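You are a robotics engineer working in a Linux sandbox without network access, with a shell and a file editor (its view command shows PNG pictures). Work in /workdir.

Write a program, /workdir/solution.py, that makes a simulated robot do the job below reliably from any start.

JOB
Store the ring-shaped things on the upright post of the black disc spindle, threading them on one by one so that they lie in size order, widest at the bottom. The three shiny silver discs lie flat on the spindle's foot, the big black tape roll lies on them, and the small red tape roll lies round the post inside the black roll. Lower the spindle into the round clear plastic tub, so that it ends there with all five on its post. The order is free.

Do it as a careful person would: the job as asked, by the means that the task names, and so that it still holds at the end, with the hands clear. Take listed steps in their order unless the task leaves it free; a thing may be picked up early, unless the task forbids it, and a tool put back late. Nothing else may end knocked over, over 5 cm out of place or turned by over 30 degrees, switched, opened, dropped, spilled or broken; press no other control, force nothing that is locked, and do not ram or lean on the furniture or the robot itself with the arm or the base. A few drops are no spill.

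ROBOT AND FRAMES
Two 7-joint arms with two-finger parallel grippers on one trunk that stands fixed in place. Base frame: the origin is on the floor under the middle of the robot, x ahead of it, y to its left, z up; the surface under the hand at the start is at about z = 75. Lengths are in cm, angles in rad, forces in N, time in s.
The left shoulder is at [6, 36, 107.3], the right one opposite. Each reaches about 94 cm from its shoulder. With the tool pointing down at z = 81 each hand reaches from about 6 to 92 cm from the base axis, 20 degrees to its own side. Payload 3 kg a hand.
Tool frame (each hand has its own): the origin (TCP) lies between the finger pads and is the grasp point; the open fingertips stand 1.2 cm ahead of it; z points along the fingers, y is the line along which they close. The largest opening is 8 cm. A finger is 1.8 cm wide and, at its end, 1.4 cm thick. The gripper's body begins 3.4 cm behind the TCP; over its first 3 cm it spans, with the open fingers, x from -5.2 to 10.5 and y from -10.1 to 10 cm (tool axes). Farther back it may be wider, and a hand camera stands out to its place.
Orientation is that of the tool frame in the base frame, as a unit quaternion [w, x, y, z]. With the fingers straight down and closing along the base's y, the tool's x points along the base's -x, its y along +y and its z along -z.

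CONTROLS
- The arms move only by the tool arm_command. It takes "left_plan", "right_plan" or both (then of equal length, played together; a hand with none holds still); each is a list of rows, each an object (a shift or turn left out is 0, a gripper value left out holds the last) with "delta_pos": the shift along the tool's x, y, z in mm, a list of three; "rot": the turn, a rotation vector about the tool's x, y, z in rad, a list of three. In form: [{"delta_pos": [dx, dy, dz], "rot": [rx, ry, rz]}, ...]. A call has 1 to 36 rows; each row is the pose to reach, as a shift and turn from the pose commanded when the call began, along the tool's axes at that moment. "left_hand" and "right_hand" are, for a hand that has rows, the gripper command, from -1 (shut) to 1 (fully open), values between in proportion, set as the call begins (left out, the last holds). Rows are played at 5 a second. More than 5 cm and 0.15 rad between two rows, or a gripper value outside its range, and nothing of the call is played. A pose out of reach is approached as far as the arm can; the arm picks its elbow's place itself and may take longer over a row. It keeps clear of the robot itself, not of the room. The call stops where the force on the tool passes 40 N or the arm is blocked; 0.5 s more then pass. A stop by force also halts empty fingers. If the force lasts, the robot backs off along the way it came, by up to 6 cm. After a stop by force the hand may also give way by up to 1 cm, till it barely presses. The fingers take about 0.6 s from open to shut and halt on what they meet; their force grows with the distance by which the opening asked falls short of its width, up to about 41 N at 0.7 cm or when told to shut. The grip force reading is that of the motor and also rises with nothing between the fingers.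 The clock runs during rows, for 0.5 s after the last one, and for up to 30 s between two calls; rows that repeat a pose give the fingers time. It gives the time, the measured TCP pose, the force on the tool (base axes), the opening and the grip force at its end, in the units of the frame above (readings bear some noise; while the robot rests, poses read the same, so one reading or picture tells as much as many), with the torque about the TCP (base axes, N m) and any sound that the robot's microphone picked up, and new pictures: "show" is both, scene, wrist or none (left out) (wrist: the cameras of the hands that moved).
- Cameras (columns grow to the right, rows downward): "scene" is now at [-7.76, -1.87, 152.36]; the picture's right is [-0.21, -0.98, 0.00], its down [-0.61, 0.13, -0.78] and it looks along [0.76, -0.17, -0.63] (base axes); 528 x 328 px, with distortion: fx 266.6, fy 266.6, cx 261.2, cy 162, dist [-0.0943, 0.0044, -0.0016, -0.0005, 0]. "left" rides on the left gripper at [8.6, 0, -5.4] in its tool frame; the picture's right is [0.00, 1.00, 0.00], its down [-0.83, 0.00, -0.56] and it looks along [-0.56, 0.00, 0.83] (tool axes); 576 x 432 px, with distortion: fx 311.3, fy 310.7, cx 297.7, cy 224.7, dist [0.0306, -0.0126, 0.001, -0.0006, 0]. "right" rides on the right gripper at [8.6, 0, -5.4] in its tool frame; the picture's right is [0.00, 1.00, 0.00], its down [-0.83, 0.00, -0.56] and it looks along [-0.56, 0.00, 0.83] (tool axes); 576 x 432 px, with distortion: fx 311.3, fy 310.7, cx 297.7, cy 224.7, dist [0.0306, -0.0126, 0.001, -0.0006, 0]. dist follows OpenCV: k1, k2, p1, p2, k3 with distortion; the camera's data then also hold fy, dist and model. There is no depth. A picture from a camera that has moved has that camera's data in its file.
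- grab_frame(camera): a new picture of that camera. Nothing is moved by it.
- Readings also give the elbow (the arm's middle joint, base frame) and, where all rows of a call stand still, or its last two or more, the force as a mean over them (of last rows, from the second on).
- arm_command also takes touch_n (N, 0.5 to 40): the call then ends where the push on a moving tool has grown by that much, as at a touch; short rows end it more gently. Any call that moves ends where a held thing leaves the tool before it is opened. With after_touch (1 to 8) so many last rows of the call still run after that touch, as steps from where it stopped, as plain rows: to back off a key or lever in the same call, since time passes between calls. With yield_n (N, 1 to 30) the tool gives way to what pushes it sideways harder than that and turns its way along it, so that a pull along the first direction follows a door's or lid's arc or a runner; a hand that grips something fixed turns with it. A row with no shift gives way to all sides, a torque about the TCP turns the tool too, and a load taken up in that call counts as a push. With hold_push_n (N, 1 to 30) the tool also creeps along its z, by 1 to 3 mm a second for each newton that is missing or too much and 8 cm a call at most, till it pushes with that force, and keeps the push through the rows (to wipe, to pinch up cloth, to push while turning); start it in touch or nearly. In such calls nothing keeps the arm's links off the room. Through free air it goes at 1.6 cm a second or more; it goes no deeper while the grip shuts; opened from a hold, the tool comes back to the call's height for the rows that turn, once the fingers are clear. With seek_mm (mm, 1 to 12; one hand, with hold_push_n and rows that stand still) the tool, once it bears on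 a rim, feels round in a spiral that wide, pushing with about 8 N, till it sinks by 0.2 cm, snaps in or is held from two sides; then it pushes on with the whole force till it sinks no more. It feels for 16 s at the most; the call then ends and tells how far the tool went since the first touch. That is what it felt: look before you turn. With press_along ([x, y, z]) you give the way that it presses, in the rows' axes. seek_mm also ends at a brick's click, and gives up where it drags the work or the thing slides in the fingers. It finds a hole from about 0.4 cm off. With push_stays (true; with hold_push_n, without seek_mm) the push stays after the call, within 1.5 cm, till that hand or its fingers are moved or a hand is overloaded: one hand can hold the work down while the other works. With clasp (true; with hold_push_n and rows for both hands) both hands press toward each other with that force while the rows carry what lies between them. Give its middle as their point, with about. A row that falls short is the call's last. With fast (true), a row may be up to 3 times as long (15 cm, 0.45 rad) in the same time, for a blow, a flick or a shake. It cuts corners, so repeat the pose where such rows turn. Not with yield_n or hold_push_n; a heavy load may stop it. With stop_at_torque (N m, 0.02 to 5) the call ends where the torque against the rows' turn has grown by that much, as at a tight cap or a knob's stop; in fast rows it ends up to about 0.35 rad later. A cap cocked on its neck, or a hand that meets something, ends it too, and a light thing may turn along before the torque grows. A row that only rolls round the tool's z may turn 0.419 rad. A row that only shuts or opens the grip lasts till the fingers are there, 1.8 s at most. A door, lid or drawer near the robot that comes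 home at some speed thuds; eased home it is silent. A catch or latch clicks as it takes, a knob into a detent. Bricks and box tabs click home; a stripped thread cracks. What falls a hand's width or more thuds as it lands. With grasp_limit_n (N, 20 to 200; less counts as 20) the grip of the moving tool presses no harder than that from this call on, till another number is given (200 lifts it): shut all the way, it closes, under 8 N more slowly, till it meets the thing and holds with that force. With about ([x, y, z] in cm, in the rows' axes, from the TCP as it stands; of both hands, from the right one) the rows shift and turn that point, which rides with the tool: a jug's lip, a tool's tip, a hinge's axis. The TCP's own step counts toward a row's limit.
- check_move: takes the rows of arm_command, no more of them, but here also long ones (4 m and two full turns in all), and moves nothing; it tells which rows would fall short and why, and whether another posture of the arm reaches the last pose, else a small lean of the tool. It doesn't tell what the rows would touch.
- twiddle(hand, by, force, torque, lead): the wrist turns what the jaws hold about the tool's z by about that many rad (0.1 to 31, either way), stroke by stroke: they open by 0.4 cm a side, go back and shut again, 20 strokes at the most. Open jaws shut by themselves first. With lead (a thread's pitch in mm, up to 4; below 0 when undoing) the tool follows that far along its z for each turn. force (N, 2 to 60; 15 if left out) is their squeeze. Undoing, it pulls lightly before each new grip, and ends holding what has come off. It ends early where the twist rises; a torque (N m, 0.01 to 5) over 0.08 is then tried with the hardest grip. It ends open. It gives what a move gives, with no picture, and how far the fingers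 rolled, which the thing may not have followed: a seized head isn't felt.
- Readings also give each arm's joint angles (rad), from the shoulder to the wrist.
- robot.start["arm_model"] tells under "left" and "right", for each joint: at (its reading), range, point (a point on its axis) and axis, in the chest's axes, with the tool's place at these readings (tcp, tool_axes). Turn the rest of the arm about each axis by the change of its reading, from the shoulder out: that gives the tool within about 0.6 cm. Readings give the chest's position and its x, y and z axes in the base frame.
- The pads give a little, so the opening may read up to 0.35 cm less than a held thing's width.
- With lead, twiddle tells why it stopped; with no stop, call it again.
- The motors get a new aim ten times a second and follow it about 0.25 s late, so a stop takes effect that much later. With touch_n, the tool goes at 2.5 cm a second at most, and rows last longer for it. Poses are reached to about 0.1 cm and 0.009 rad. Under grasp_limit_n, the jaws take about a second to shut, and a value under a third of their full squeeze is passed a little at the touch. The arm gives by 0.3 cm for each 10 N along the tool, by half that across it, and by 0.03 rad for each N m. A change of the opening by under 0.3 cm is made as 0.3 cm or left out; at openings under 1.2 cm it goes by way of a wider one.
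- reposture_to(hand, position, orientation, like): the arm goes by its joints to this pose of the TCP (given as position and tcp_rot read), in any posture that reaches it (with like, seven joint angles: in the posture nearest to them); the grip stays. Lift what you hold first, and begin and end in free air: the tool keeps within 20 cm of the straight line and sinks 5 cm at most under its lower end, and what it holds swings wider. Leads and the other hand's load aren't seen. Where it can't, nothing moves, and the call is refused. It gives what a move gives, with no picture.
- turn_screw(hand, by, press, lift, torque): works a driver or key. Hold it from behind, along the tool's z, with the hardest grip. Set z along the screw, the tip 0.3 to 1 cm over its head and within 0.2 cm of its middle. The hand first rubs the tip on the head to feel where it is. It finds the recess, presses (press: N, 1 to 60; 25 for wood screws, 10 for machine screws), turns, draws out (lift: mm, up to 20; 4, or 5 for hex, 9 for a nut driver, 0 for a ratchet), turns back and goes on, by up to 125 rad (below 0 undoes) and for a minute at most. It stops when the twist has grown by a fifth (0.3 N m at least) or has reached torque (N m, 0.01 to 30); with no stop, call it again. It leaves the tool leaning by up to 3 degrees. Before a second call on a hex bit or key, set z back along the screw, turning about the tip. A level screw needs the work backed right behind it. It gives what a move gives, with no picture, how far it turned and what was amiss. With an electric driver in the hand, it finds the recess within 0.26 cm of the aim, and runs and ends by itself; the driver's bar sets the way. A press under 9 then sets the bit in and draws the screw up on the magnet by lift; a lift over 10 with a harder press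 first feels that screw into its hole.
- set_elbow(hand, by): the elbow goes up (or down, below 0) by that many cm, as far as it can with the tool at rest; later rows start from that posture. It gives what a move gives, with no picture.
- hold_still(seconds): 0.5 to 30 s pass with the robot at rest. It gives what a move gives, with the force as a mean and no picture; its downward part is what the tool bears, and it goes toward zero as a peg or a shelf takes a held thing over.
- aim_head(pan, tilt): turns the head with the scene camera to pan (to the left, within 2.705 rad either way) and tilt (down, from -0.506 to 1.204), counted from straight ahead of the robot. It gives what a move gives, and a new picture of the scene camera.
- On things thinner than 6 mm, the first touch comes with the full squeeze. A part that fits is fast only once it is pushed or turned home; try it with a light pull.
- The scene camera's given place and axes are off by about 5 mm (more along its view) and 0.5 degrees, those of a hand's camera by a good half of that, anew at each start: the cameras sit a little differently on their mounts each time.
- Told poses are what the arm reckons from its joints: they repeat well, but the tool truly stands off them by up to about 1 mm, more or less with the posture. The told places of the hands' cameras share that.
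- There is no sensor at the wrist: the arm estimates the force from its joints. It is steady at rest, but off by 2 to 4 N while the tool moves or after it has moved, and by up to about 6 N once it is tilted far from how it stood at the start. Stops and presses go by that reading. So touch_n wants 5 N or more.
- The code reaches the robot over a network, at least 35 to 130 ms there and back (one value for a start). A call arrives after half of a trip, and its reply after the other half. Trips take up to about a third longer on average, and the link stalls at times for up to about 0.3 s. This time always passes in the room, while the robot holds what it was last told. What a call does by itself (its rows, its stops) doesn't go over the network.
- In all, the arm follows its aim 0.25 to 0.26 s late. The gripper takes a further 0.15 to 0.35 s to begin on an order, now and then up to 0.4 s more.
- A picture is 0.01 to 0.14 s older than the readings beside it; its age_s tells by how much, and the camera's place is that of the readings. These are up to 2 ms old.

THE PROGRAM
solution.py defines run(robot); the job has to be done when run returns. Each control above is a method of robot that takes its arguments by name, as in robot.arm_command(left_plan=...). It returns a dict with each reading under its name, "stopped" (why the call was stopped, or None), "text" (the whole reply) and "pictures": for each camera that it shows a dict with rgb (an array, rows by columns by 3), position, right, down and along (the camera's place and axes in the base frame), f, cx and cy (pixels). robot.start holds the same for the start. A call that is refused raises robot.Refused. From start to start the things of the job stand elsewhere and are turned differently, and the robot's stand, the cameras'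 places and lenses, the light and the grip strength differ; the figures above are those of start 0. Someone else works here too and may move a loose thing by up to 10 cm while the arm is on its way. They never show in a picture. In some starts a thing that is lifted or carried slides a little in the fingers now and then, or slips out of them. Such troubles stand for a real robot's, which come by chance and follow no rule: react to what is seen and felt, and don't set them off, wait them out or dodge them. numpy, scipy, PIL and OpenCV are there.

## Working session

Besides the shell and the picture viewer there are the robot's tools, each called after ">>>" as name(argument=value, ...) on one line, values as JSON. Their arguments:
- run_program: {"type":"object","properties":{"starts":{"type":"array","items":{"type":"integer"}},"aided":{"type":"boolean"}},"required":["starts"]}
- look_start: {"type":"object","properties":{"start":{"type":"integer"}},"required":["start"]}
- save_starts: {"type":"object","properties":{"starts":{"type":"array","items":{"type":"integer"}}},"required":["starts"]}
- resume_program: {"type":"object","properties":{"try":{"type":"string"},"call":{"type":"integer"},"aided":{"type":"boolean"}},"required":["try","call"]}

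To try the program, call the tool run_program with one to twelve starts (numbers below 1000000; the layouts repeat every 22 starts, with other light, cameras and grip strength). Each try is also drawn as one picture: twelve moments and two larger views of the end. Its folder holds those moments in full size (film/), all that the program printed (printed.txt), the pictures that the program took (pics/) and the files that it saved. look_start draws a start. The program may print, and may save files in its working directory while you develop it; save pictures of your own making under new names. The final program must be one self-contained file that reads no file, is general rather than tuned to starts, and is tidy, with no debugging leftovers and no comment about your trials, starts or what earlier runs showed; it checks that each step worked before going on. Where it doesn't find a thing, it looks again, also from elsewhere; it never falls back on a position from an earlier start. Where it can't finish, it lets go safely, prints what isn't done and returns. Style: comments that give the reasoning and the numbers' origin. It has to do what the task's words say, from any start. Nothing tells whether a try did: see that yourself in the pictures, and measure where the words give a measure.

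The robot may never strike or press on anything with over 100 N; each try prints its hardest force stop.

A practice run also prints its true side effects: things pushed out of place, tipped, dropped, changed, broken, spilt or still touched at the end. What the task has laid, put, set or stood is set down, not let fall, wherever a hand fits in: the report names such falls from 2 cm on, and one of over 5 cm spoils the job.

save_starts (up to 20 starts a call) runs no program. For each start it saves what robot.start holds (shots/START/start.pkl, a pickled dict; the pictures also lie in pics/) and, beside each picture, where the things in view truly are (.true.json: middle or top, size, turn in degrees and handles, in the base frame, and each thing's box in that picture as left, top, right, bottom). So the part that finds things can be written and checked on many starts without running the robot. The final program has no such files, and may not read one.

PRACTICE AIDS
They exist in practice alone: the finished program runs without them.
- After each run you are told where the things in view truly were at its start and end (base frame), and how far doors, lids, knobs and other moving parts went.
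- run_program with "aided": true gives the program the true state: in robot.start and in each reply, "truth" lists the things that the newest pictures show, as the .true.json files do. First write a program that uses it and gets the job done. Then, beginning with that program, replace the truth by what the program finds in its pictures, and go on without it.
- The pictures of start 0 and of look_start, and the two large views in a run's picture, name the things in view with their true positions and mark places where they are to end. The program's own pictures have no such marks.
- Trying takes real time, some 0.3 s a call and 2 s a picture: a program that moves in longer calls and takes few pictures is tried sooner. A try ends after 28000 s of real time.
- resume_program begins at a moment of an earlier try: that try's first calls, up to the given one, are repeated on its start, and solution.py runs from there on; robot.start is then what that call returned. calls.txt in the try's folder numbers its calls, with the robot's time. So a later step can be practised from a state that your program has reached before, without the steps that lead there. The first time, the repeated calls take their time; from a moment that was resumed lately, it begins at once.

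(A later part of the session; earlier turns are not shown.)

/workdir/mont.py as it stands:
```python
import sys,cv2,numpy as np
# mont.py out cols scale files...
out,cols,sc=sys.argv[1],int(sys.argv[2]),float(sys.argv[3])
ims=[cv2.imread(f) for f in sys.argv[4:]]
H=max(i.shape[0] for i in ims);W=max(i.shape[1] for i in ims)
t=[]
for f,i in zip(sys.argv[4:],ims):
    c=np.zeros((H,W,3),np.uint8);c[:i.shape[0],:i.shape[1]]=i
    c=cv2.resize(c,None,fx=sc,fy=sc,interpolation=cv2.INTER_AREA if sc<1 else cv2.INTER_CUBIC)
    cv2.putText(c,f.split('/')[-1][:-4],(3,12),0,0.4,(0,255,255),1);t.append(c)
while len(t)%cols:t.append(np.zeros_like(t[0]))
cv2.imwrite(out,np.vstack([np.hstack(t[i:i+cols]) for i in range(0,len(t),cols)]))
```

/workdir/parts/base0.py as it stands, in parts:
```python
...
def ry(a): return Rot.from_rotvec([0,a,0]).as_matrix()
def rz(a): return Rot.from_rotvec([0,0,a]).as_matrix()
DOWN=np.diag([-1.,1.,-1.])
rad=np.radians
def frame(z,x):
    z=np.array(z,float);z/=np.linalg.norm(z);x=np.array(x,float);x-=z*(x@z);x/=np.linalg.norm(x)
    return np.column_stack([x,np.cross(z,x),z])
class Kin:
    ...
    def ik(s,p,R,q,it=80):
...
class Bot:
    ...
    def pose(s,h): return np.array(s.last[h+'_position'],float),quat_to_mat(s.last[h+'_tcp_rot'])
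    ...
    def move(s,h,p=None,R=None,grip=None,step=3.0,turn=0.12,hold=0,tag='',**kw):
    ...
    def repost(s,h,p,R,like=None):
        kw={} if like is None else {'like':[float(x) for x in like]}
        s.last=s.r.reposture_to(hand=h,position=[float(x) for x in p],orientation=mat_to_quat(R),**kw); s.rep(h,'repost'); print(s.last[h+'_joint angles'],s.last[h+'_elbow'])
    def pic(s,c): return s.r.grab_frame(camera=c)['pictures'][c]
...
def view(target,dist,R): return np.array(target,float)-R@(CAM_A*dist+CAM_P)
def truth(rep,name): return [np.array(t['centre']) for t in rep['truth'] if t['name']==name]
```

View /workdir/my/a.png

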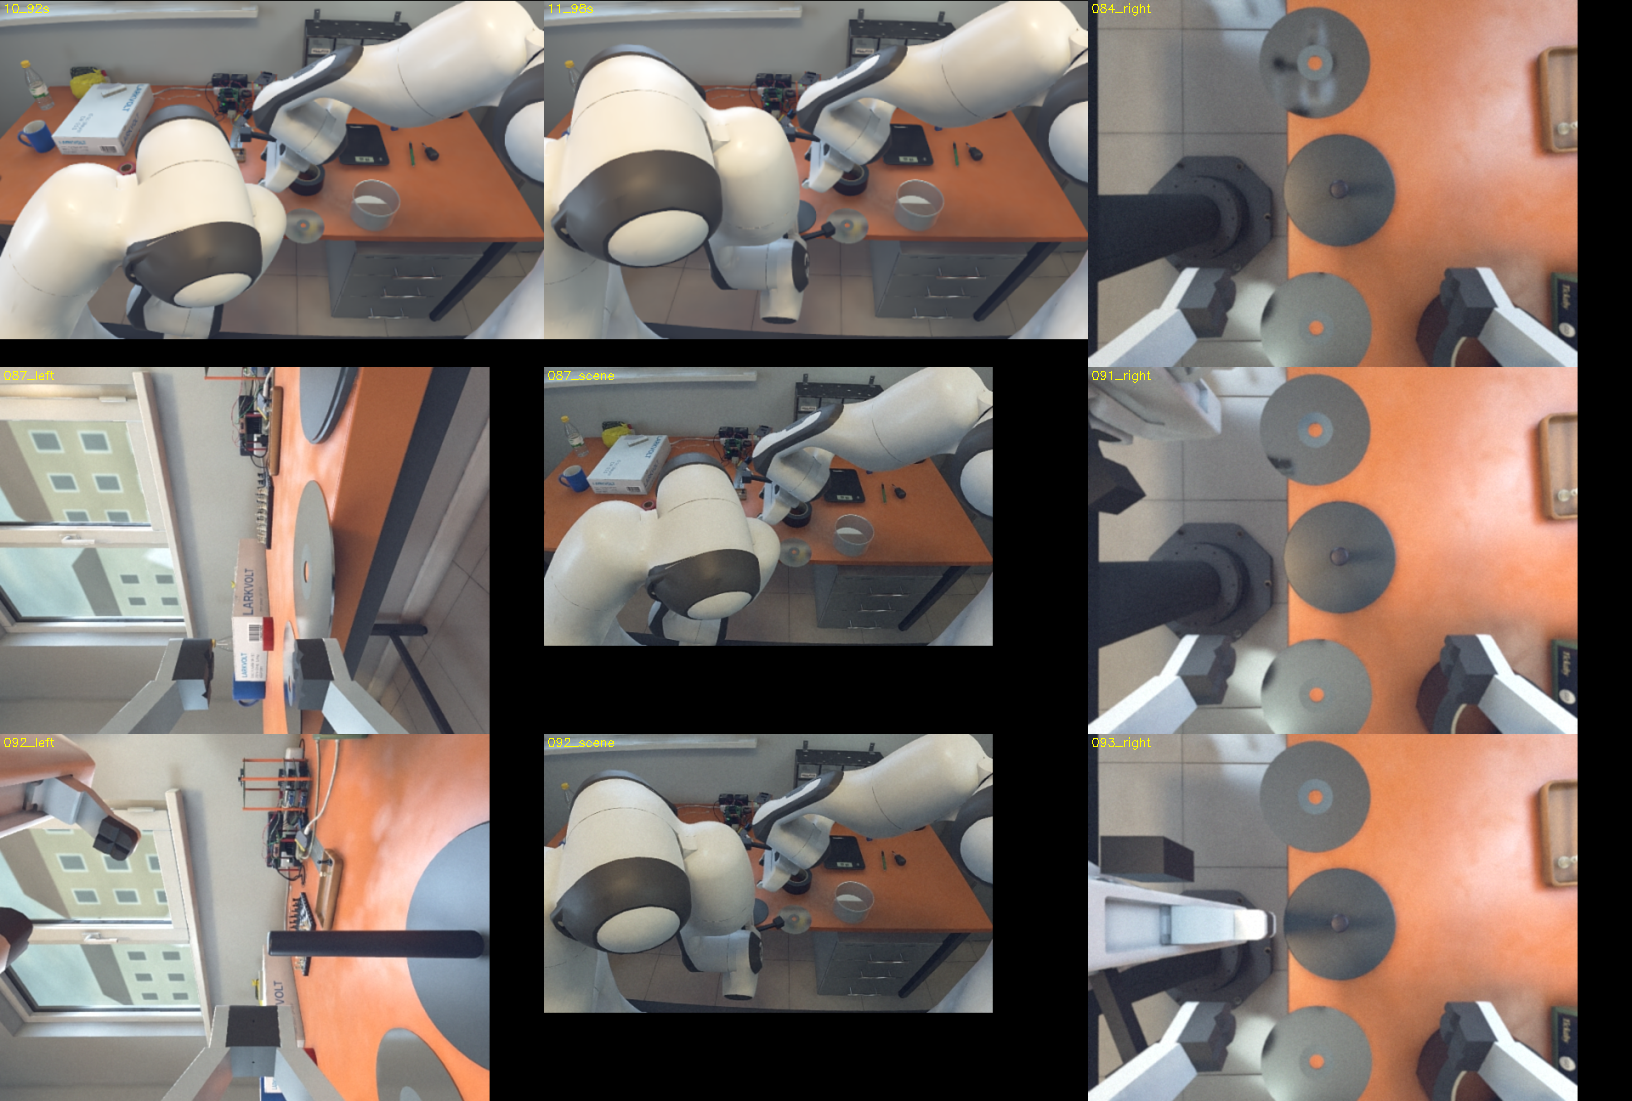

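```bash
cd /workdir; cat parts/base0.py > solution.py; cat >> solution.py <<'E'
def run(robot):
    b=Bot(robot); h='left'
    p0,R0=b.pose(h); S=frame([1,0,0],[0,-1,0])
    def chk(ps,R):
        rows=[{'delta_pos':(10*R0.T@(np.array(p)-p0)).tolist(),'rot':Rot.from_matrix(R0.T@R).as_rotvec().tolist()} for p in ps]
        return robot.check_move(left_plan=rows)
    r=chk([[36.5,22.8,75.2]],S); print({k:v for k,v in r.items() if k not in('pictures','truth')})
    for yaw in (0,15,-15):
      for p in ([36.5,22.8,75.2],[38,22.8,75.2],[40,22.8,75.2],[38,30,75.2],[38,36,75.2],[38,15,75.2],[38,8,75.2],[38,0,75.2],[38,-8,75.2],[38,-17,75.2]):
        print(yaw,p,chk([p],rz(rad(yaw))@S)['text'][:230].replace('\n',' '))
E
```

```text
(no output)
```

>>> resume_program(try="008_start1", call=71)

```text
start 1: the program ran to its end; ended at 93 s after 31 calls; force stops 0; side effects: none; picture: runs/009_start1/film.png
truly, at the start (base frame, cm): blank disc middle [50.6, 29.0, 75.1], turned 90.0 degrees; disc spindle middle [62.5, 10.0, 80.5], turned -90.0 degrees; blank disc middle [49.5, 9.0, 75.1], turned -90.0 degrees; blank disc middle [49.5, -7.0, 75.1], turned -90.0 degrees; duct tape middle [62.5, -7.0, 77.4], turned -90.0 degrees; insulating tape middle [64.9, 52.0, 75.9], turned -63.0 degrees; clear disc tub middle [50.8, -25.8, 78.6], turned 101.0 degrees; spare white queen middle [72.2, 15.5, 76.5], turned -90.0 degrees; wooden piece tray middle [73.2, 18.5, 75.7], turned -86.0 degrees; clock lever middle [75.8, -7.0, 80.0], turned to 3.5 degrees (shut -4.0, open 4.0); clock reset key middle [71.5, -10.0, 76.7], slid to -0.0 (shut 0.0, open 0.2); spare black queen middle [74.7, 14.7, 76.5], turned -90.0 degrees; clock plus one minute key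 middle [71.5, -7.6, 76.7], slid to -0.0 (shut 0.0, open 0.2)
truly, at the end (base frame, cm): blank disc middle [46.0, 36.7, 75.1], turned 90.0 degrees; disc spindle middle [48.4, 9.0, 80.5], turned -90.0 degrees; blank disc middle [45.8, 22.8, 75.1], turned -90.0 degrees; blank disc middle [45.9, -5.8, 75.1], turned -90.0 degrees; duct tape middle [62.5, -7.0, 77.4], turned -90.0 degrees; insulating tape middle [64.9, 52.0, 75.9], turned -63.0 degrees; clear disc tub middle [50.8, -25.8, 78.6], turned 101.0 degrees; clock start and pause key middle [71.5, -5.2, 76.7], slid to -0.0 (shut 0.0, open 0.2); clock plus one minute key middle [71.5, -7.6, 76.7], slid to -0.0 (shut 0.0, open 0.2); spare white queen middle [72.2, 15.5, 76.5], turned -90.0 degrees; clock reset key middle [71.5, -10.0, 76.7], slid to -0.0 (shut 0.0, open 0.2); clock lever middle [75.8, -7.0, 80.0], turned to 3.5 degrees (shut -4.0, open 4.0); spare black queen middle [74.7, 14.7, 76.5], turned -90.0 degrees; chess clock middle [74.5, -7.0, 77.3], turned -90.0 degrees; wooden piece tray middle [73.2, 18.5, 75.7], turned -86.0 degrees; white jack plug middle [81.5, -1.4, 75.4], turned 9.0 degrees
truly, parts that move: clock lever turns from -4 (shut) to 4 (open) degrees: 3.5 at the start, 3.5 to 3.5 on the way, 3.5 at the end; clock reset key slides from 0 (shut) to 2 (open) mm: -0 at the start, -0 to -0 on the way, -0 at the end; clock plus one minute key slides from 0 (shut) to 2 (open) mm: -0 at the start, -0 to -0 on the way, -0 at the end; kitchen scale tare button slides from 0 (shut) to 2 (open) mm: -0 at the start, -0 to -0 on the way, -0 at the end; clock start and pause key slides from 0 (shut) to 2 (open) mm: -0 at the start, -0 to -0 on the way, -0 at the end
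.5, 22.8, 75.2] left hand would fall short: row 1 (row 1: the arm would meet the robot's body; short by 7.0 cm and 0.122 rad; no clear posture reaches the last pose from here; it does with the tool turned by [0.105, 0.367, 0.367] rad about the ba
-15 [38, 22.8, 75.2] left hand would fall short: row 1 (row 1: the arm would meet the robot's body; short by 6.7 cm and 0.122 rad; no clear posture reaches the last pose from here; it does with the tool turned by [0.14, 0.506, 0.0] rad about the base 
-15 [40, 22.8, 75.2] left hand would fall short: row 1 (row 1: the arm would meet the robot's body; short by 6.1 cm and 0.105 rad; no clear posture reaches the last pose from here; it does with the tool turned by [0.052, 0.175, 0.192] rad about the ba
-15 [38, 30, 75.2] left hand would fall short: row 1 (row 1: the arm would meet the robot's body; short by 12.5 cm and 0.157 rad; no clear posture reaches the last pose from here; it does with the tool turned by [0.105, 0.349, -0.367] rad about the 
-15 [38, 36, 75.2] left hand would fall short: row 1 (row 1: the arm would meet the robot's body; short by 17.5 cm and 0.175 rad; no clear posture reaches the last pose from here; it does with the tool turned by [0.052, 0.175, -0.192] rad about the 
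-15 [38, 15, 75.2] left hand would fall short: row 1 (row 1: the arm would meet the robot's body; short by 3.5 cm and 0.07 rad; no clear posture reaches the last pose from here; it does with the tool turned by [0.052, 0.175, -0.192] rad about the ba
-15 [38, 8, 75.2] left hand would fall short: row 1 (row 1: the arm would meet the robot's body; short by 3.9 cm and 0.07 rad; no clear posture reaches the last pose from here; it does with the tool turned by [0.052, 0.175, -0.192] rad about the ba
-15 [38, 0, 75.2] left hand would fall short: row 1 (row 1: the arm would meet the robot's body; short by 5.2 cm and 0.07 rad; no clear posture reaches the last pose from here; it does with the tool turned by [0.052, 0.175, -0.192] rad about the ba
-15 [38, -8, 75.2] left hand would fall short: row 1 (row 1: the arm would meet the robot's body; short by 6.8 cm and 0.07 rad; no clear posture reaches the last pose from here; it does with the tool turned by [0.052, 0.175, -0.192] rad about the ba
-15 [38, -17, 75.2] left hand would fall short: row 1 (row 1: the arm would meet the robot's body; short by 8.7 cm and 0.07 rad; no clear posture reaches the last pose from here; it does with the tool turned by [0.052, 0.175, -0.192] rad about the ba
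```

```bash
cd /workdir; head -c 3500 $(ls -d runs/* | tail -1)/printed.txt
```

```text
{'stopped': None, 'text': "left hand would fall short: row 1 (row 1: the arm would meet the robot's body; short by 4.4 cm and 0.0 rad; no clear posture reaches the last pose from here; it does with the tool turned by [0.0, 0.262, 0.0] rad about the base axes)", 'left hand would fall short': "row 1 (row 1: the arm would meet the robot's body; short by 4.4 cm and 0.0 rad; no clear posture reaches the last pose from here; it does with the tool turned by [0.0, 0.262, 0.0] rad about the base axes)"}
0 [36.5, 22.8, 75.2] left hand would fall short: row 1 (row 1: the arm would meet the robot's body; short by 4.4 cm and 0.0 rad; no clear posture reaches the last pose from here; it does with the tool turned by [0.0, 0.262, 0.0] rad about the base axe
0 [38, 22.8, 75.2] left hand would fall short: row 1 (row 1: the arm would meet the robot's body; short by 4.3 cm and 0.0 rad; no clear posture reaches the last pose from here; it does with the tool turned by [0.0, 0.262, 0.0] rad about the base axe
0 [40, 22.8, 75.2] left hand would fall short: row 1 (row 1: the arm would meet the robot's body; short by 4.4 cm and 0.0 rad; no clear posture reaches the last pose from here; it does with the tool turned by [0.0, 0.262, 0.0] rad about the base axe
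0 [38, 30, 75.2] left hand would fall short: row 1 (row 1: the arm would meet the robot's body; short by 9.4 cm and 0.0 rad; no clear posture reaches the last pose from here; it does with the tool turned by [0.0, 0.367, 0.367] rad about the base a
0 [38, 36, 75.2] left hand would fall short: row 1 (row 1: the arm would meet the robot's body; short by 15.3 cm and 0.0 rad; no clear posture reaches the last pose from here; it does with the tool turned by [0.0, 0.367, -0.367] rad about the base
0 [38, 15, 75.2] left hand would fall short: row 1 (row 1: the arm would meet the robot's body; short by 3.5 cm and 0.0 rad; no clear posture reaches the last pose from here; it does with the tool turned by [0.0, 0.192, -0.192] rad about the base 
0 [38, 8, 75.2] left hand would fall short: row 1 (row 1: the arm would meet the robot's body; short by 3.9 cm and 0.0 rad; no clear posture reaches the last pose from here; it does with the tool turned by [0.0, 0.192, -0.192] rad about the base 
0 [38, 0, 75.2] left hand would fall short: row 1 (row 1: the arm would meet the robot's body; short by 5.2 cm and 0.0 rad; no clear posture reaches the last pose from here; it does with the tool turned by [0.0, 0.192, -0.192] rad about the base 
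0 [38, -8, 75.2] left hand would fall short: row 1 (row 1: the arm would meet the robot's body; short by 6.8 cm and 0.0 rad; no clear posture reaches the last pose from here; it does with the tool turned by [0.0, 0.192, -0.192] rad about the base 
0 [38, -17, 75.2] left hand would fall short: row 1 (row 1: the arm would meet the robot's body; short by 8.6 cm and 0.0 rad; no clear posture reaches the last pose from here; it does with the tool turned by [0.0, 0.192, -0.192] rad about the base 
15 [36.5, 22.8, 75.2] left hand would fall short: row 1 (row 1: the arm would meet the robot's body; short by 4.1 cm and 0.07 rad; no clear posture reaches the last pose from here; it does with the tool turned by [-0.052, 0.175, -0.192] rad about the b
15 [38, 22.8, 75.2] left hand would fall short: row 1 (row 1: the arm would meet the robot's body; short by 4.1 cm and 0.07 rad; no clear posture reaches the last pose from here; it does with the tool turned by [-0.052, 0.175, -0.192] rad about the b
15 [40, 2
```

```bash
cd /workdir; cat parts/base0.py > solution.py; cat >> solution.py <<'E'
def run(robot):
    b=Bot(robot); b.rep=lambda *a,**k:None
    robot.aim_head(pan=0,tilt=1.2)
    R=ry(rad(85))@DOWN
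    b.repost('right',[55,-25,100],R); b.pic('right')
    h='left'; K=Kin(robot.start,h); S=frame([1,0,0],[0,-1,0])
    p=np.array([38,12,88.]); q,e,m=K.ik(p,S,[1.45,0.87,-0.21,2.26,-1.83,1.41,-1.55])
    b.repost(h,p,S,q); b.move(h,[38,12,75]); print(b.last['text'][-400:],list(b.last)); b.pic('right')
    p0,R0=b.pose(h)
    def chk(p,R):
        rows=[{'delta_pos':(10*R0.T@(np.array(x)-p0)).tolist(),'rot':Rot.from_matrix(R0.T@R).as_rotvec().tolist()} for x in ([p[0],p[1],82],p)]
        t=robot.check_move(left_plan=rows)['text']
        return t[t.index('short by')+9:][:5]+('N' if 'no clear' in t else 'P') if 'short by' in t else 'ok'
    for y in (-10,10,25,35):
        print(y,[(x,chk([x,y,75],S)) for x in (37,39,41,43,45,47,49,52)])
E
```

```text
(no output)
```

>>> run_program(starts=[1], aided=true)

```text
start 1: the program ran to its end; ended at 12 s after 38 calls; force stops 0; side effects: none; picture: runs/010_start1/film.png
truly, at the start (base frame, cm): blank disc middle [50.6, 29.0, 75.1], turned 90.0 degrees; disc spindle middle [62.5, 10.0, 80.5], turned -90.0 degrees; blank disc middle [49.5, 9.0, 75.1], turned -90.0 degrees; blank disc middle [49.5, -7.0, 75.1], turned -90.0 degrees; duct tape middle [62.5, -7.0, 77.4], turned -90.0 degrees; insulating tape middle [64.9, 52.0, 75.9], turned -63.0 degrees; clear disc tub middle [50.8, -25.8, 78.6], turned 101.0 degrees; spare white queen middle [72.2, 15.5, 76.5], turned -90.0 degrees; wooden piece tray middle [73.2, 18.5, 75.7], turned -86.0 degrees; clock lever middle [75.8, -7.0, 80.0], turned to 3.5 degrees (shut -4.0, open 4.0); clock reset key middle [71.5, -10.0, 76.7], slid to -0.0 (shut 0.0, open 0.2); spare black queen middle [74.7, 14.7, 76.5], turned -90.0 degrees; clock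 plus one minute key middle [71.5, -7.6, 76.7], slid to -0.0 (shut 0.0, open 0.2)
truly, at the end (base frame, cm): blank disc middle [50.6, 29.0, 75.1], turned 90.0 degrees; disc spindle middle [62.5, 10.0, 80.5], turned -90.0 degrees; blank disc middle [49.5, 9.0, 75.1], turned -90.0 degrees; blank disc middle [49.5, -7.0, 75.1], turned -90.0 degrees; duct tape middle [62.5, -7.0, 77.4], turned -90.0 degrees; insulating tape middle [64.9, 52.0, 75.9], turned -63.0 degrees; clear disc tub middle [50.8, -25.8, 78.6], turned 101.0 degrees; clock reset key middle [71.5, -10.0, 76.7], slid to -0.0 (shut 0.0, open 0.2); clock plus one minute key middle [71.5, -7.6, 76.7], slid to -0.0 (shut 0.0, open 0.2); clock lever middle [75.8, -7.0, 80.0], turned to 3.5 degrees (shut -4.0, open 4.0); spare white queen middle [72.2, 15.5, 76.5], turned -90.0 degrees; clock start and pause key middle [71.5, -5.2, 76.7], slid to -0.0 (shut 0.0, open 0.2); kitchen scale middle [80.5, -27.0, 75.9], turned -90.0 degrees; chess clock middle [74.5, -7.0, 77.3], turned -90.0 degrees; wooden piece tray middle [73.2, 18.5, 75.7], turned -86.0 degrees; spare black queen middle [74.7, 14.7, 76.5], turned -90.0 degrees
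truly, parts that move: clock lever turns from -4 (shut) to 4 (open) degrees: 3.5 at the start, 3.5 to 3.5 on the way, 3.5 at the end; clock reset key slides from 0 (shut) to 2 (open) mm: -0 at the start, -0 to -0 on the way, -0 at the end; clock plus one minute key slides from 0 (shut) to 2 (open) mm: -0 at the start, -0 to -0 on the way, -0 at the end; kitchen scale tare button slides from 0 (shut) to 2 (open) mm: -0 at the start, -0 to -0 on the way, -0 at the end; clock start and pause key slides from 0 (shut) to 2 (open) mm: -0 at the start, -0 to -0 on the way, -0 at the end
[0.049, 0.984, 0.133, 1.005, 0.227, 2.613, 0.323] [36.69, -33.41, 118.02]
[1.391, 0.312, -0.243, 2.81, -1.977, 1.489, -1.569] [11.01, 19.29, 134.89]
9, -0.7, 0.7]
right_moment: [-0.38, -0.02, 0.05]
right_gripper_width: 7.99
right_gripper_force: 0.0
right_joint angles: [0.049, 0.984, 0.133, 1.004, 0.227, 2.615, 0.323]
right_elbow: [36.69, -33.41, 118.02]
left joints allow a turn about the tool's z of: [2.269, -3.491]
chest position: [0.0, -0.0, 107.3]
chest axes: [[1.0, 0.0, 0.0], [0.0, 1.0, 0.0], [0.0, 0.0, 1.0]]
head pan, tilt: [0.002, 1.201] ['stopped', 'text', 'clock', 'left_position', 'left_tcp_rot', 'left_wrist_force', 'left_moment', 'left_gripper_width', 'left_gripper_force', 'left_joint angles', 'left_elbow', 'left hand out of reach, approached as far as the arm can', 'right_position', 'right_tcp_rot', 'right_wrist_force', 'right_moment', 'right_gripper_width', 'right_gripper_force', 'right_joint angles', 'right_elbow', "left joints allow a turn about the tool's z of", 'chest position', 'chest axes', 'head pan, tilt', 'truth', 'pictures']
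-10 [(37, '3.6 cN'), (39, '3.6 cN'), (41, '3.5 cN'), (43, '3.2 cN'), (45, 'ok'), (47, 'ok'), (49, 'ok'), (52, 'ok')]
10 [(37, '3.6 cN'), (39, '3.6 cN'), (41, '3.6 cN'), (43, '3.1 cN'), (45, 'ok'), (47, 'ok'), (49, 'ok'), (52, 'ok')]
25 [(37, '2.5 cN'), (39, '1.7 cN'), (41, '3.5 cN'), (43, '3.1 cN'), (45, 'ok'), (47, 'ok'), (49, 'ok'), (52, 'ok')]
35 [(37, '12.5 N'), (39, '12.1 N'), (41, '11.4 N'), (43, '10.5 N'), (45, '8.5 cP'), (47, 'ok'), (49, 'ok'), (52, 'ok')]
```

```bash
cd /workdir; R=$(ls -d runs/* | tail -1); python3 mont.py my/a.png 3 0.95 $(ls $R/pics/*.png | tail -3); for f in $(ls $R/pics/*.json | tail -3); do cut -c1-150 $f; done
```

```text
{"position": [-10.68, 0.01, 148.49], "right": [0.0014, -1.0, 0.0], "down": [-0.932, -0.0013, -0.3624], "along": [0.3624, 0.0005, -0.932], "f": 313.9, 
{"position": [59.59, -24.93, 109.06], "right": [0.001, 1.0, -0.0042], "down": [0.6345, -0.0039, -0.7729], "along": [-0.7729, -0.002, -0.6345], "f": 31
{"position": [59.59, -24.94, 109.07], "right": [0.0005, 1.0, -0.0043], "down": [0.6348, -0.0037, -0.7727], "along": [-0.7727, -0.0024, -0.6348], "f": 
```

View /workdir/my/a.png

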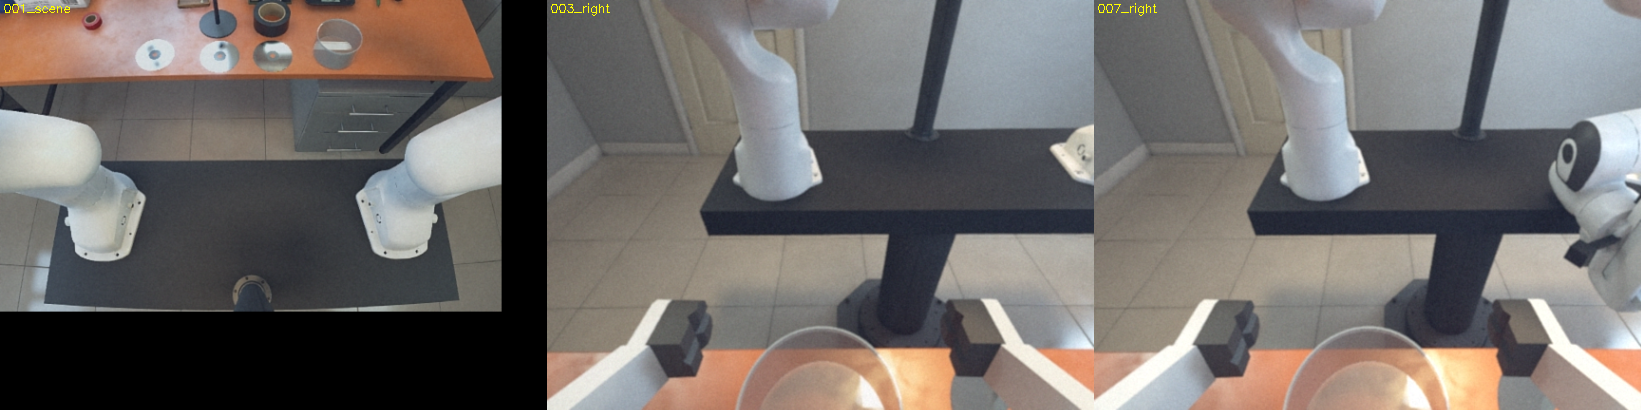

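```bash
cd /workdir
cat parts/base0.py > solution.py; cat >> solution.py <<'E'
def run(robot):
    b=Bot(robot); st=pickle.load(open('/workdir/shots/1/start.pkl','rb'))
    def rep(h,tag=''):
        l=b.last
        if tag or l['stopped'] or 'out of reach' in l['text']: print(tag,h[0],l[h+'_position'],'F',l[h+'_wrist_force'],'w',l[h+'_gripper_width'],(l['stopped'] or '')[32:80],'SHORT' if 'out of reach' in l['text'] else '',[l[k] for k in l if 'sound' in k or 'heard' in k])
    b.rep=rep
    K={h:Kin(st,h) for h in ('left','right')}
    SG={'left':1,'right':-1}; xe=42.5
    sp=np.array([48.4,9,80.5])
    def tr(h,name,near):
        r=robot.grab_frame(camera=h)
        print('   T',[(t['name'][-7:],t['centre'],t['tilt']) for t in r['truth'] if t['name'] in ('blank disc','disc spindle','duct tape','insulating tape','clear disc tub') and np.linalg.norm(np.array(t['centre'][:2])-near[:2])<9])
        return min(truth(r,name),key=lambda d:np.linalg.norm(d[:2]-near[:2]))
    def park(h):
        p,_=b.pose(h); b.move(h,[p[0],p[1],max(p[2],92)])
        b.repost(h,[42,42*SG[h],108],DOWN,[0,-0.4,0,2.4,0,1.15,0])
    for h,o,d in (('left','right',np.array([45.8,22.8,75.1])),('right','left',np.array([45.9,-5.8,75.1]))):
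        S=ry(rad(8))@frame([1,0,0],[0,-SG[h],0]); a=S[:,2]*5.6
        R=rz(rad(90*SG[o]))@ry(rad(34.3))@DOWN
        p=np.array([xe-3,d[1]*0.5,86]); q,e,m=K[h].ik(p,S,[1.45,0.87,-0.21,2.26,-1.83,1.41,-1.55])
        b.repost(h,p,S,q)
        b.move(h,[d[0]-8,d[1],76.9],S,grip=4.8,tag='pre',show='wrist')
        b.repost(o,view([sp[0],sp[1],86],22,R),R)
        b.move(o,view([sp[0],sp[1],86],19,R),R,grip=8,show='wrist')
        b.move(h,[d[0]-5.5,d[1],76.9],S,step=1,touch_n=8,show='wrist')
        b.move(h,grip=0,tag='grip',show='wrist'); tr(o,'blank disc',d)
        b.move(h,[d[0]-5.5,d[1],78],S)
        b.move(h,np.array([sp[0],sp[1]+9*SG[h],87.2])-a,S,step=1.5)
        b.move(h,np.array([sp[0],sp[1],87.2])-a,S,step=1.5,show='wrist',tag='over')
        for k in range(2):
            e=[x for x in truth(robot.grab_frame(camera=o),'blank disc') if x[2]>80][0]; print('disc',e,'post',sp)
            p,_=b.pose(h)
            b.move(h,[p[0]+sp[0]-e[0],p[1]+sp[1]-e[1],86.5-a[2]],tag='align')
        p,_=b.pose(h); tr(o,'blank disc',sp)
        b.move(h,[p[0],p[1],85.5],step=0.15,touch_n=5,tag='thread',show='wrist'); tr(o,'blank disc',sp)
        b.move(h,[p[0],p[1],79],step=0.5,touch_n=7,tag='down'); tr(o,'blank disc',sp)
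        b.move(h,[p[0],p[1],76.5],step=0.15,touch_n=5,tag='bottom',show='wrist'); tr(o,'blank disc',sp)
        p,_=b.pose(h)
        b.move(h,p+[0,0,0.25])
        b.move(h,grip=0.5,tag='open'); tr(o,'blank disc',sp)
        b.move(h,p+[-3,0,0.6],step=0.5,tag='back'); sp=tr(o,'disc spindle',sp)
        park(o); park(h)
    # rolls
    def pitched(yaw,th=44): return rz(rad(yaw))@ry(rad(th))@frame([1,0,0],[0,0,1])
    def goto(h,p,R):
        sols=[K[h].ik(np.array(p,float),R,[0.3,0.2,0,2.2,0,1.0,q7]) for q7 in (-2.8,-0.8,1.5)]
        q,e,m=max(sols,key=lambda s:s[2]-100*s[1]); b.repost(h,p,R,q)
    h='left'; d=np.array([64.9,52,0]); R=pitched(0)
    goto(h,d+[0,0,95],R); b.move(h,d+[0,0,83],R,grip=8); d=tr(h,'insulating tape',d); d[2]=0
    b.move(h,d+[-0.2,0,76.7],R,step=0.5,touch_n=7,tag='red',show='wrist'); b.move(h,grip=0,tag='grip')
    b.move(h,d+[0,0,80],R); tr(h,'insulating tape',d)
    R=pitched(-40); c=np.array([sp[0],sp[1],0])-0.2*rz(rad(-40))[:,0]
    b.move(h,c+[5,10,88.7],R); b.move(h,c+[0,0,88.7],R); tr(h,'insulating tape',sp)
    b.move(h,c+[0,0,76],R,step=0.4,touch_n=6,tag='set'); tr(h,'insulating tape',sp)
    b.move(h,grip=8); b.move(h,c+[0,0,92],R); tr(h,'insulating tape',sp); park(h)
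    h='right'; d=np.array([62.5,-7,0]); R=pitched(30); off=R[:,1]*4.8-0.2*rz(rad(30))[:,0]
    goto(h,d+off+[0,0,95],R); b.move(h,d+off+[0,0,84],R,grip=4.5); d=tr(h,'duct tape',d); d[2]=0
    b.move(h,d+off+[0,0,79.3],R,step=0.5,touch_n=7,tag='black',show='wrist'); b.move(h,grip=0,tag='grip')
    b.move(h,d+off+[0,0,92],R,step=1.5,tag='up'); tr(h,'duct tape',d)
    c=np.array([sp[0],sp[1],0])
    b.move(h,c+off+[0,0,92],R,step=1.5); tr(h,'duct tape',sp)
    b.move(h,c+off+[0,0,79],R,step=0.4,touch_n=7,tag='set'); tr(h,'duct tape',sp)
    b.move(h,grip=3.2); b.move(h,c+off+[0,0,94],R); sp=tr(h,'disc spindle',sp)
    c=np.array([sp[0],sp[1],0]); t=np.array([50.8,-25.8,0])
    b.move(h,c+off+[0,0,100],R); b.repost(h,c+[0,0,100],DOWN); b.move(h,c+[0,0,90],DOWN,grip=4,show='wrist'); b.move(h,c+[0,0,84],DOWN); b.move(h,grip=0,tag='grip')
    b.move(h,c+[0,0,92.5],DOWN,step=1.5,tag='up'); tr(h,'disc spindle',sp)
    b.move(h,t+[0,0,92.5],DOWN,step=1.5); tr(h,'disc spindle',t)
    b.move(h,t+[0,0,83],DOWN,step=0.3,touch_n=8,tag='in'); tr(h,'disc spindle',t)
    b.move(h,grip=4); b.move(h,t+[0,0,100],DOWN,grip=8); tr(h,'disc spindle',t)
E
cp solution.py my/exp3.py
```

```text
(no output)
```

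>>> resume_program(try="008_start1", call=70, aided=true)

```text
start 1: the program ran to its end; ended at 251 s after 105 calls; force stops 0; side effects: none; picture: runs/011_start1/film.png
truly, at the start (base frame, cm): blank disc middle [50.6, 29.0, 75.1], turned 90.0 degrees; disc spindle middle [62.5, 10.0, 80.5], turned -90.0 degrees; blank disc middle [49.5, 9.0, 75.1], turned -90.0 degrees; blank disc middle [49.5, -7.0, 75.1], turned -90.0 degrees; duct tape middle [62.5, -7.0, 77.4], turned -90.0 degrees; insulating tape middle [64.9, 52.0, 75.9], turned -63.0 degrees; clear disc tub middle [50.8, -25.8, 78.6], turned 101.0 degrees; spare white queen middle [72.2, 15.5, 76.5], turned -90.0 degrees; wooden piece tray middle [73.2, 18.5, 75.7], turned -86.0 degrees; clock lever middle [75.8, -7.0, 80.0], turned to 3.5 degrees (shut -4.0, open 4.0); clock reset key middle [71.5, -10.0, 76.7], slid to -0.0 (shut 0.0, open 0.2); spare black queen middle [74.7, 14.7, 76.5], turned -90.0 degrees; clock plus one minute key middle [71.5, -7.6, 76.7], slid to -0.0 (shut 0.0, open 0.2)
truly, at the end (base frame, cm): blank disc middle [46.0, 36.7, 75.1], turned 90.0 degrees; disc spindle middle [50.8, -25.8, 80.9], turned -89.0 degrees; blank disc middle [50.9, -25.8, 76.2], turned -90.0 degrees; duct tape middle [50.9, -25.8, 78.6], turned -90.0 degrees; insulating tape middle [50.7, -25.8, 77.2], turned -102.0 degrees; clear disc tub middle [51.0, -25.8, 78.6], turned 101.0 degrees; kitchen scale tare button middle [71.9, -32.5, 76.9], slid to -0.0 (shut 0.0, open 0.2); clock reset key middle [71.5, -10.0, 76.7], slid to -0.0 (shut 0.0, open 0.2); clock plus one minute key middle [71.5, -7.6, 76.7], slid to -0.0 (shut 0.0, open 0.2); clock lever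 middle [75.8, -7.0, 80.0], turned to 3.5 degrees (shut -4.0, open 4.0); clock start and pause key middle [71.5, -5.2, 76.7], slid to -0.0 (shut 0.0, open 0.2); kitchen scale middle [80.5, -27.0, 75.9], turned -90.0 degrees; chess clock middle [74.5, -7.0, 77.3], turned -90.0 degrees; pen middle [77.0, -45.0, 75.5], turned -10.0 degrees; stubby screwdriver middle [78.0, -51.0, 76.6], turned 10.0 degrees
truly, parts that move: clock lever turns from -4 (shut) to 4 (open) degrees: 3.5 at the start, 3.5 to 3.5 on the way, 3.5 at the end; clock reset key slides from 0 (shut) to 2 (open) mm: -0 at the start, -0 to -0 on the way, -0 at the end; clock plus one minute key slides from 0 (shut) to 2 (open) mm: -0 at the start, -0 to -0 on the way, -0 at the end; kitchen scale tare button slides from 0 (shut) to 2 (open) mm: -0 at the start, -0 to -0 on the way, -0 at the end; clock start and pause key slides from 0 (shut) to 2 (open) mm: -0 at the start, -0 to -0 on the way, -0 at the end; carton lid turns from 0 (shut) to 150 (open) degrees: -0 at the start, -0 to -0 on the way, -0 at the end; far chessboard half turns from 180 (shut) to 0 (open) degrees: -0 at the start, -0 to -0 on the way, -0 at the end; tester clear key slides from 0 (shut) to 2 (open) mm: -0 at the start, -0 to -0 on the way, -0 at the end
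), ('nk disc', [47.7, 9.0, 75.8], 0), ('ng tape', [47.5, 9.0, 76.8], 0)]
repost l [41.98, 42.0, 108.04] F [0.2, 0.3, -0.2] w 7.99   []
[-0.117, -0.581, -0.045, 2.608, -0.028, 1.115, -0.141] [-4.39, 35.2, 138.19]
repost r [64.73, -11.27, 94.95] F [-0.8, 0.6, 0.5] w 0.53   []
[-0.777, 0.745, 1.105, 2.089, -2.012, 0.267, -1.798] [28.39, -47.61, 128.01]
   T [('ct tape', [62.5, -7.0, 77.4], 0)]
black r [64.73, -11.29, 79.34] F [-1.0, -0.7, -0.1] w 4.54   []
grip r [64.72, -11.29, 79.35] F [-1.1, -0.7, 0.2] w 2.11   []
up r [64.71, -11.24, 92.03] F [0.3, -0.9, -2.3] w 2.11   []
   T [('ct tape', [62.6, -7.0, 90.1], 0)]
   T [('spindle', [47.6, 9.0, 80.5], 0), ('nk disc', [47.6, 8.9, 75.7], 0), ('nk disc', [47.7, 9.0, 75.8], 0), ('ct tape', [47.7, 8.9, 90.0], 0), ('ng tape', [47.5, 9.0, 76.8], 0)]
set r [49.84, 4.69, 80.16] F [-1.4, -0.4, -1.1] w 2.11 the force on the tool changed by as much as was   []
   T [('spindle', [47.6, 8.9, 80.5], 0), ('nk disc', [47.6, 8.9, 75.6], 0), ('nk disc', [47.6, 8.9, 75.8], 0), ('ct tape', [47.7, 8.9, 78.2], 0), ('ng tape', [47.5, 8.9, 76.8], 0)]
   T [('spindle', [47.6, 8.9, 80.5], 0), ('nk disc', [47.6, 8.9, 75.6], 0), ('nk disc', [47.6, 8.9, 75.8], 0), ('ct tape', [47.7, 8.9, 78.2], 0), ('ng tape', [47.5, 8.9, 76.8], 0)]
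repost r [47.64, 8.95, 100.05] F [-1.5, -0.3, -0.5] w 3.22   []
[0.208, 0.326, 0.668, 1.906, -0.241, 0.99, 0.984] [20.92, -27.6, 135.12]
grip r [47.62, 8.91, 83.94] F [-1.5, 0.8, 1.2] w 1.29   []
up r [47.55, 8.84, 92.56] F [-0.1, -1.7, -3.9] w 1.29   []
   T [('spindle', [47.6, 8.8, 89.1], 0), ('nk disc', [47.6, 8.9, 84.2], 0), ('nk disc', [47.6, 8.9, 84.4], 0), ('ct tape', [47.7, 8.8, 86.8], 0), ('ng tape', [47.4, 8.8, 85.4], 0)]
   T [('spindle', [50.9, -25.8, 89.0], 0), ('nk disc', [50.9, -25.8, 84.2], 0), ('nk disc', [50.9, -25.8, 84.3], 0), ('ct tape', [51.0, -25.8, 86.7], 0), ('ng tape', [50.8, -25.8, 85.3], 0), ('isc tub', [50.8, -25.8, 78.6], 0)]
in r [50.9, -25.8, 84.35] F [-0.2, -1.6, -1.8] w 1.29 the force on the tool changed by as much as was   []
   T [('spindle', [50.9, -25.8, 80.9], 0), ('nk disc', [50.9, -25.8, 76.0], 0), ('nk disc', [50.9, -25.8, 76.2], 0), ('ct tape', [51.0, -25.8, 78.6], 0), ('ng tape', [50.8, -25.8, 77.2], 0), ('isc tub', [51.0, -25.8, 78.6], 0)]
   T [('spindle', [50.8, -25.8, 80.9], 0), ('nk disc', [50.9, -25.8, 76.0], 0), ('nk disc', [50.9, -25.8, 76.2], 0), ('ct tape', [50.9, -25.8, 78.6], 0), ('ng tape', [50.7, -25.8, 77.2], 0), ('isc tub', [51.0, -25.8, 78.6], 0)]
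```

```bash
cd /workdir; head -c 5000 $(ls -d runs/* | tail -1)/printed.txt
```

```text
repost l [39.44, 11.38, 86.05] F [-3.1, -0.6, -0.4] w 0.0   []
[1.4, 0.309, -0.333, 2.77, -2.049, 1.307, -1.592] [11.61, 19.7, 134.98]
pre l [37.88, 22.91, 76.9] F [-1.1, -1.5, -0.3] w 4.82   []
repost r [48.41, 4.96, 98.66] F [-2.7, -0.8, 0.0] w 7.99   []
[0.78, 0.122, -0.058, 2.246, 0.946, 0.552, 1.525] [14.88, -27.91, 137.69]
grip l [40.33, 22.88, 76.8] F [-2.6, 0.2, -1.4] w 0.06   []
   T [('nk disc', [46.0, 22.8, 76.0], 8)]
over l [42.83, 8.96, 87.96] F [-1.5, -0.9, 0.7] w 0.06   []
disc [48.5  8.9 87.2] post [48.4  9.  80.5]
align l [42.75, 9.1, 87.35] F [-2.1, -0.3, 0.0] w 0.06   []
disc [48.5  9.  86.4] post [48.4  9.  80.5]
align l [42.6, 9.11, 87.24] F [-3.6, -0.6, 0.5] w 0.06   []
   T [('spindle', [48.4, 9.0, 80.5], 0), ('nk disc', [48.3, 9.0, 86.5], 8)]
thread l [42.63, 9.06, 85.49] F [-2.2, -0.8, 0.8] w 0.06   []
   T [('spindle', [48.4, 9.0, 80.5], 0), ('nk disc', [48.3, 9.0, 84.7], 8)]
down l [42.59, 9.12, 79.04] F [-1.9, -1.3, -0.1] w 0.06   []
   T [('spindle', [48.3, 9.0, 80.5], 0), ('nk disc', [48.3, 9.0, 78.2], 8)]
bottom l [42.58, 9.1, 77.22] F [-2.4, 1.4, 0.3] w 0.06 he force on the tool changed by as much as was a  []
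   T [('spindle', [48.3, 9.0, 80.5], 0), ('nk disc', [48.3, 9.0, 76.4], 8)]
open l [42.58, 9.09, 77.48] F [-2.5, -0.4, -0.8] w 0.53   []
   T [('spindle', [48.3, 9.0, 80.5], 0), ('nk disc', [48.4, 9.0, 76.5], 8)]
back l [39.54, 9.11, 77.82] F [-1.3, 0.1, 0.1] w 0.53   []
   T [('spindle', [48.3, 9.0, 80.5], 0), ('nk disc', [48.3, 9.0, 75.7], 0)]
repost r [41.98, -41.97, 107.98] F [1.3, -0.4, 1.4] w 7.99   []
[-0.113, -0.583, -0.047, 2.611, -0.026, 1.11, -0.141] [-4.5, -35.21, 138.22]
repost l [42.05, 41.97, 108.01] F [0.4, 0.1, 1.9] w 0.53   []
[-0.115, -0.578, -0.044, 2.604, -0.028, 1.115, -0.136] [-4.31, 35.22, 138.3]
repost r [39.46, -2.84, 85.99] F [-1.4, -0.6, 2.1] w 7.99   []
[1.347, 0.386, -0.19, 2.569, -1.93, 1.293, -1.728] [11.8, -17.41, 133.52]
pre r [37.95, -5.87, 76.83] F [-1.3, 0.6, 0.2] w 4.79   []
repost l [48.3, 13.01, 98.69] F [0.9, -1.4, 1.1] w 0.53   []
[0.148, -0.129, 0.229, 2.512, 0.934, 0.747, 1.246] [9.6, 33.59, 139.69]
grip r [40.43, -5.79, 76.92] F [-0.9, 0.8, 1.4] w 0.06   []
   T [('nk disc', [46.1, -5.8, 76.1], 8)]
over r [42.68, 9.01, 87.98] F [1.3, 0.8, 1.6] w 0.06   []
disc [48.3  9.  87.2] post [48.3  9.  80.5]
align r [42.69, 9.0, 87.32] F [-0.3, 1.1, 0.4] w 0.06   []
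disc [48.4  8.9 86.5] post [48.3  9.  80.5]
align r [42.69, 9.11, 87.22] F [-0.1, 0.9, 0.0] w 0.06   []
   T [('spindle', [48.3, 9.0, 80.5], 0), ('nk disc', [48.3, 9.0, 75.7], 0), ('nk disc', [48.3, 9.0, 86.4], 8)]
thread r [42.66, 9.15, 85.52] F [-1.0, 0.6, 1.6] w 0.06   []
   T [('spindle', [48.3, 9.0, 80.5], 0), ('nk disc', [48.3, 9.0, 75.7], 0), ('nk disc', [48.3, 9.1, 84.7], 8)]
down r [42.7, 9.08, 79.05] F [-2.3, 0.8, 2.8] w 0.06   []
   T [('spindle', [48.3, 9.0, 80.5], 0), ('nk disc', [48.3, 9.0, 75.7], 0), ('nk disc', [48.4, 9.0, 78.2], 8)]
bottom r [42.71, 9.12, 77.3] F [0.7, 0.1, 4.0] w 0.06 the force on the tool changed by as much as was   []
   T [('spindle', [48.4, 9.0, 80.5], 0), ('nk disc', [48.4, 9.1, 75.7], 0), ('nk disc', [48.4, 9.1, 76.6], 8)]
open r [42.69, 9.13, 77.53] F [-0.7, -0.6, 2.0] w 0.5   []
   T [('spindle', [48.4, 9.1, 80.5], 0), ('nk disc', [48.4, 9.1, 75.7], 0), ('nk disc', [48.4, 9.1, 76.6], 8)]
back r [39.65, 9.11, 77.94] F [-1.2, 0.4, 1.2] w 0.53   []
   T [('spindle', [47.6, 9.0, 80.5], 0), ('nk disc', [47.6, 9.0, 75.7], 0), ('nk disc', [47.7, 9.0, 75.8], 0)]
repost l [41.97, 42.06, 107.97] F [0.8, -0.3, -1.0] w 7.99   []
[-0.115, -0.581, -0.047, 2.609, -0.026, 1.11, -0.145] [-4.42, 35.19, 138.22]
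repost r [41.96, -41.97, 107.99] F [-0.4, -0.7, 0.8] w 0.53   []
[-0.112, -0.581, -0.047, 2.608, -0.031, 1.114, -0.136] [-4.4, -35.2, 138.21]
repost l [64.89, 52.02, 95.0] F [-0.9, -0.5, 0.8] w 7.99   []
[-1.538, 0.766, 1.143, 2.154, -2.0, 0.173, -1.96] [14.3, 60.09, 127.71]
   T [('ng tape', [64.9, 52.0, 75.9], 0)]
red l [64.72, 52.04, 76.67] F [-1.0, -0.1, 0.9] w 7.99   []
grip l [64.72, 52.02, 76.69] F [-1.0, -0.1, 1.0] w 6.13   []
   T [('ng tape', [65.1, 52.0, 79.3], 0)]
   T [('spindle', [47.6, 9.0, 80.5], 0), ('nk disc', [47.6, 9.0, 75.7], 0), ('nk disc', [47.7, 9.0, 75.8], 0), ('ng tape', [47.6, 9.0, 87.9], 0)]
set l [47.4, 8.98, 77.53] F [-0.7, -1.1, 2.1] w 6.13 he force on the tool changed by as much as was a  []
   T [('spindle', [47.6, 9.0, 80.5], 0), ('nk disc', [47.6, 8.9, 75.6], 0), ('nk disc', [47.7, 9.0, 75.8], 0), ('ng tape', [47.5, 8.9, 76.8], 0)]
   T [('spindle', [47.6, 9.0, 80.5], 0), ('nk disc', [47.6, 8.9, 75.7], 0), ('nk disc', [47.7, 9.0, 75.8], 0), ('ng tape', [47.5, 9.0, 76.8], 0)]
repost l [41.98, 42.0, 108.04] F [0.2, 0.3, -0.2] w 7.99   []
[-0.117, -0.581, -0.045, 2.608, -0.028, 1.115, -0.141] [-4.39, 35.2, 138.19]
repost r [64.73, -11.27, 94.95] F [-0.8, 0.6, 0.5] w 0.53   []
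[-0.777, 0.745, 1.105, 2.089, -2.012, 0.267, -1.798] [28.39, -47.61, 128.01]
   T [('ct tape', [62.5, -7.0, 77.4], 0)]
black r [64.73, -11
```

```bash
cd /workdir
tail -9 runs/011_start1/calls.txt; cat parts/base0.py > solution.py; cat >> solution.py <<'E'
def run(robot):
    b=Bot(robot); h='right'; b.rep=lambda *a,**k:None
    def tr(tag):
        r=robot.grab_frame(camera=h); l=b.last
        print(tag,l[h+'_position'],l[h+'_wrist_force'],l[h+'_moment'],bool(l['stopped']),[(t['name'][-4:],t['centre'],t['tilt']) for t in r['truth'] if t['name'] in ('disc spindle','clear disc tub')])
        return truth(r,'clear disc tub')[0]
    t=np.array([50.75,-25.8,0])
    b.move(h,t+[0,0,92],DOWN); tr('above')
    b.move(h,t+[0,0,85.5],DOWN,step=0.3,touch_n=6); tr('in')
    for v in ([1,0],[0,0],[0,1],[0,0]):
        b.move(h,t+[v[0],v[1],85.5],DOWN,step=0.2); tu=tr('side')
    for off in ([0.25,0],[0,0.4],[-0.6,0]):
        t=np.r_[tu[:2],0]
        b.move(h,t+[0,0,b.pose(h)[0][2]],DOWN)
        b.move(h,t+[0,0,92.2],DOWN,step=0.6); tu=tr('out'); t=np.r_[tu[:2]+off,0]
        b.move(h,t+[0,0,92],DOWN)
        b.move(h,t+[0,0,88],DOWN,step=0.15,touch_n=5); tu=tr('off %s'%off)
        if b.last['stopped']: b.move(h,t+[0,0,92.2],DOWN)
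E
```

```text
167 235.4 s arm_command
168 235.5 s grab_frame
169 240.9 s arm_command
170 241.0 s grab_frame
171 247.6 s arm_command
172 247.7 s grab_frame
173 248.9 s arm_command
174 250.7 s arm_command
175 250.7 s grab_frame
```

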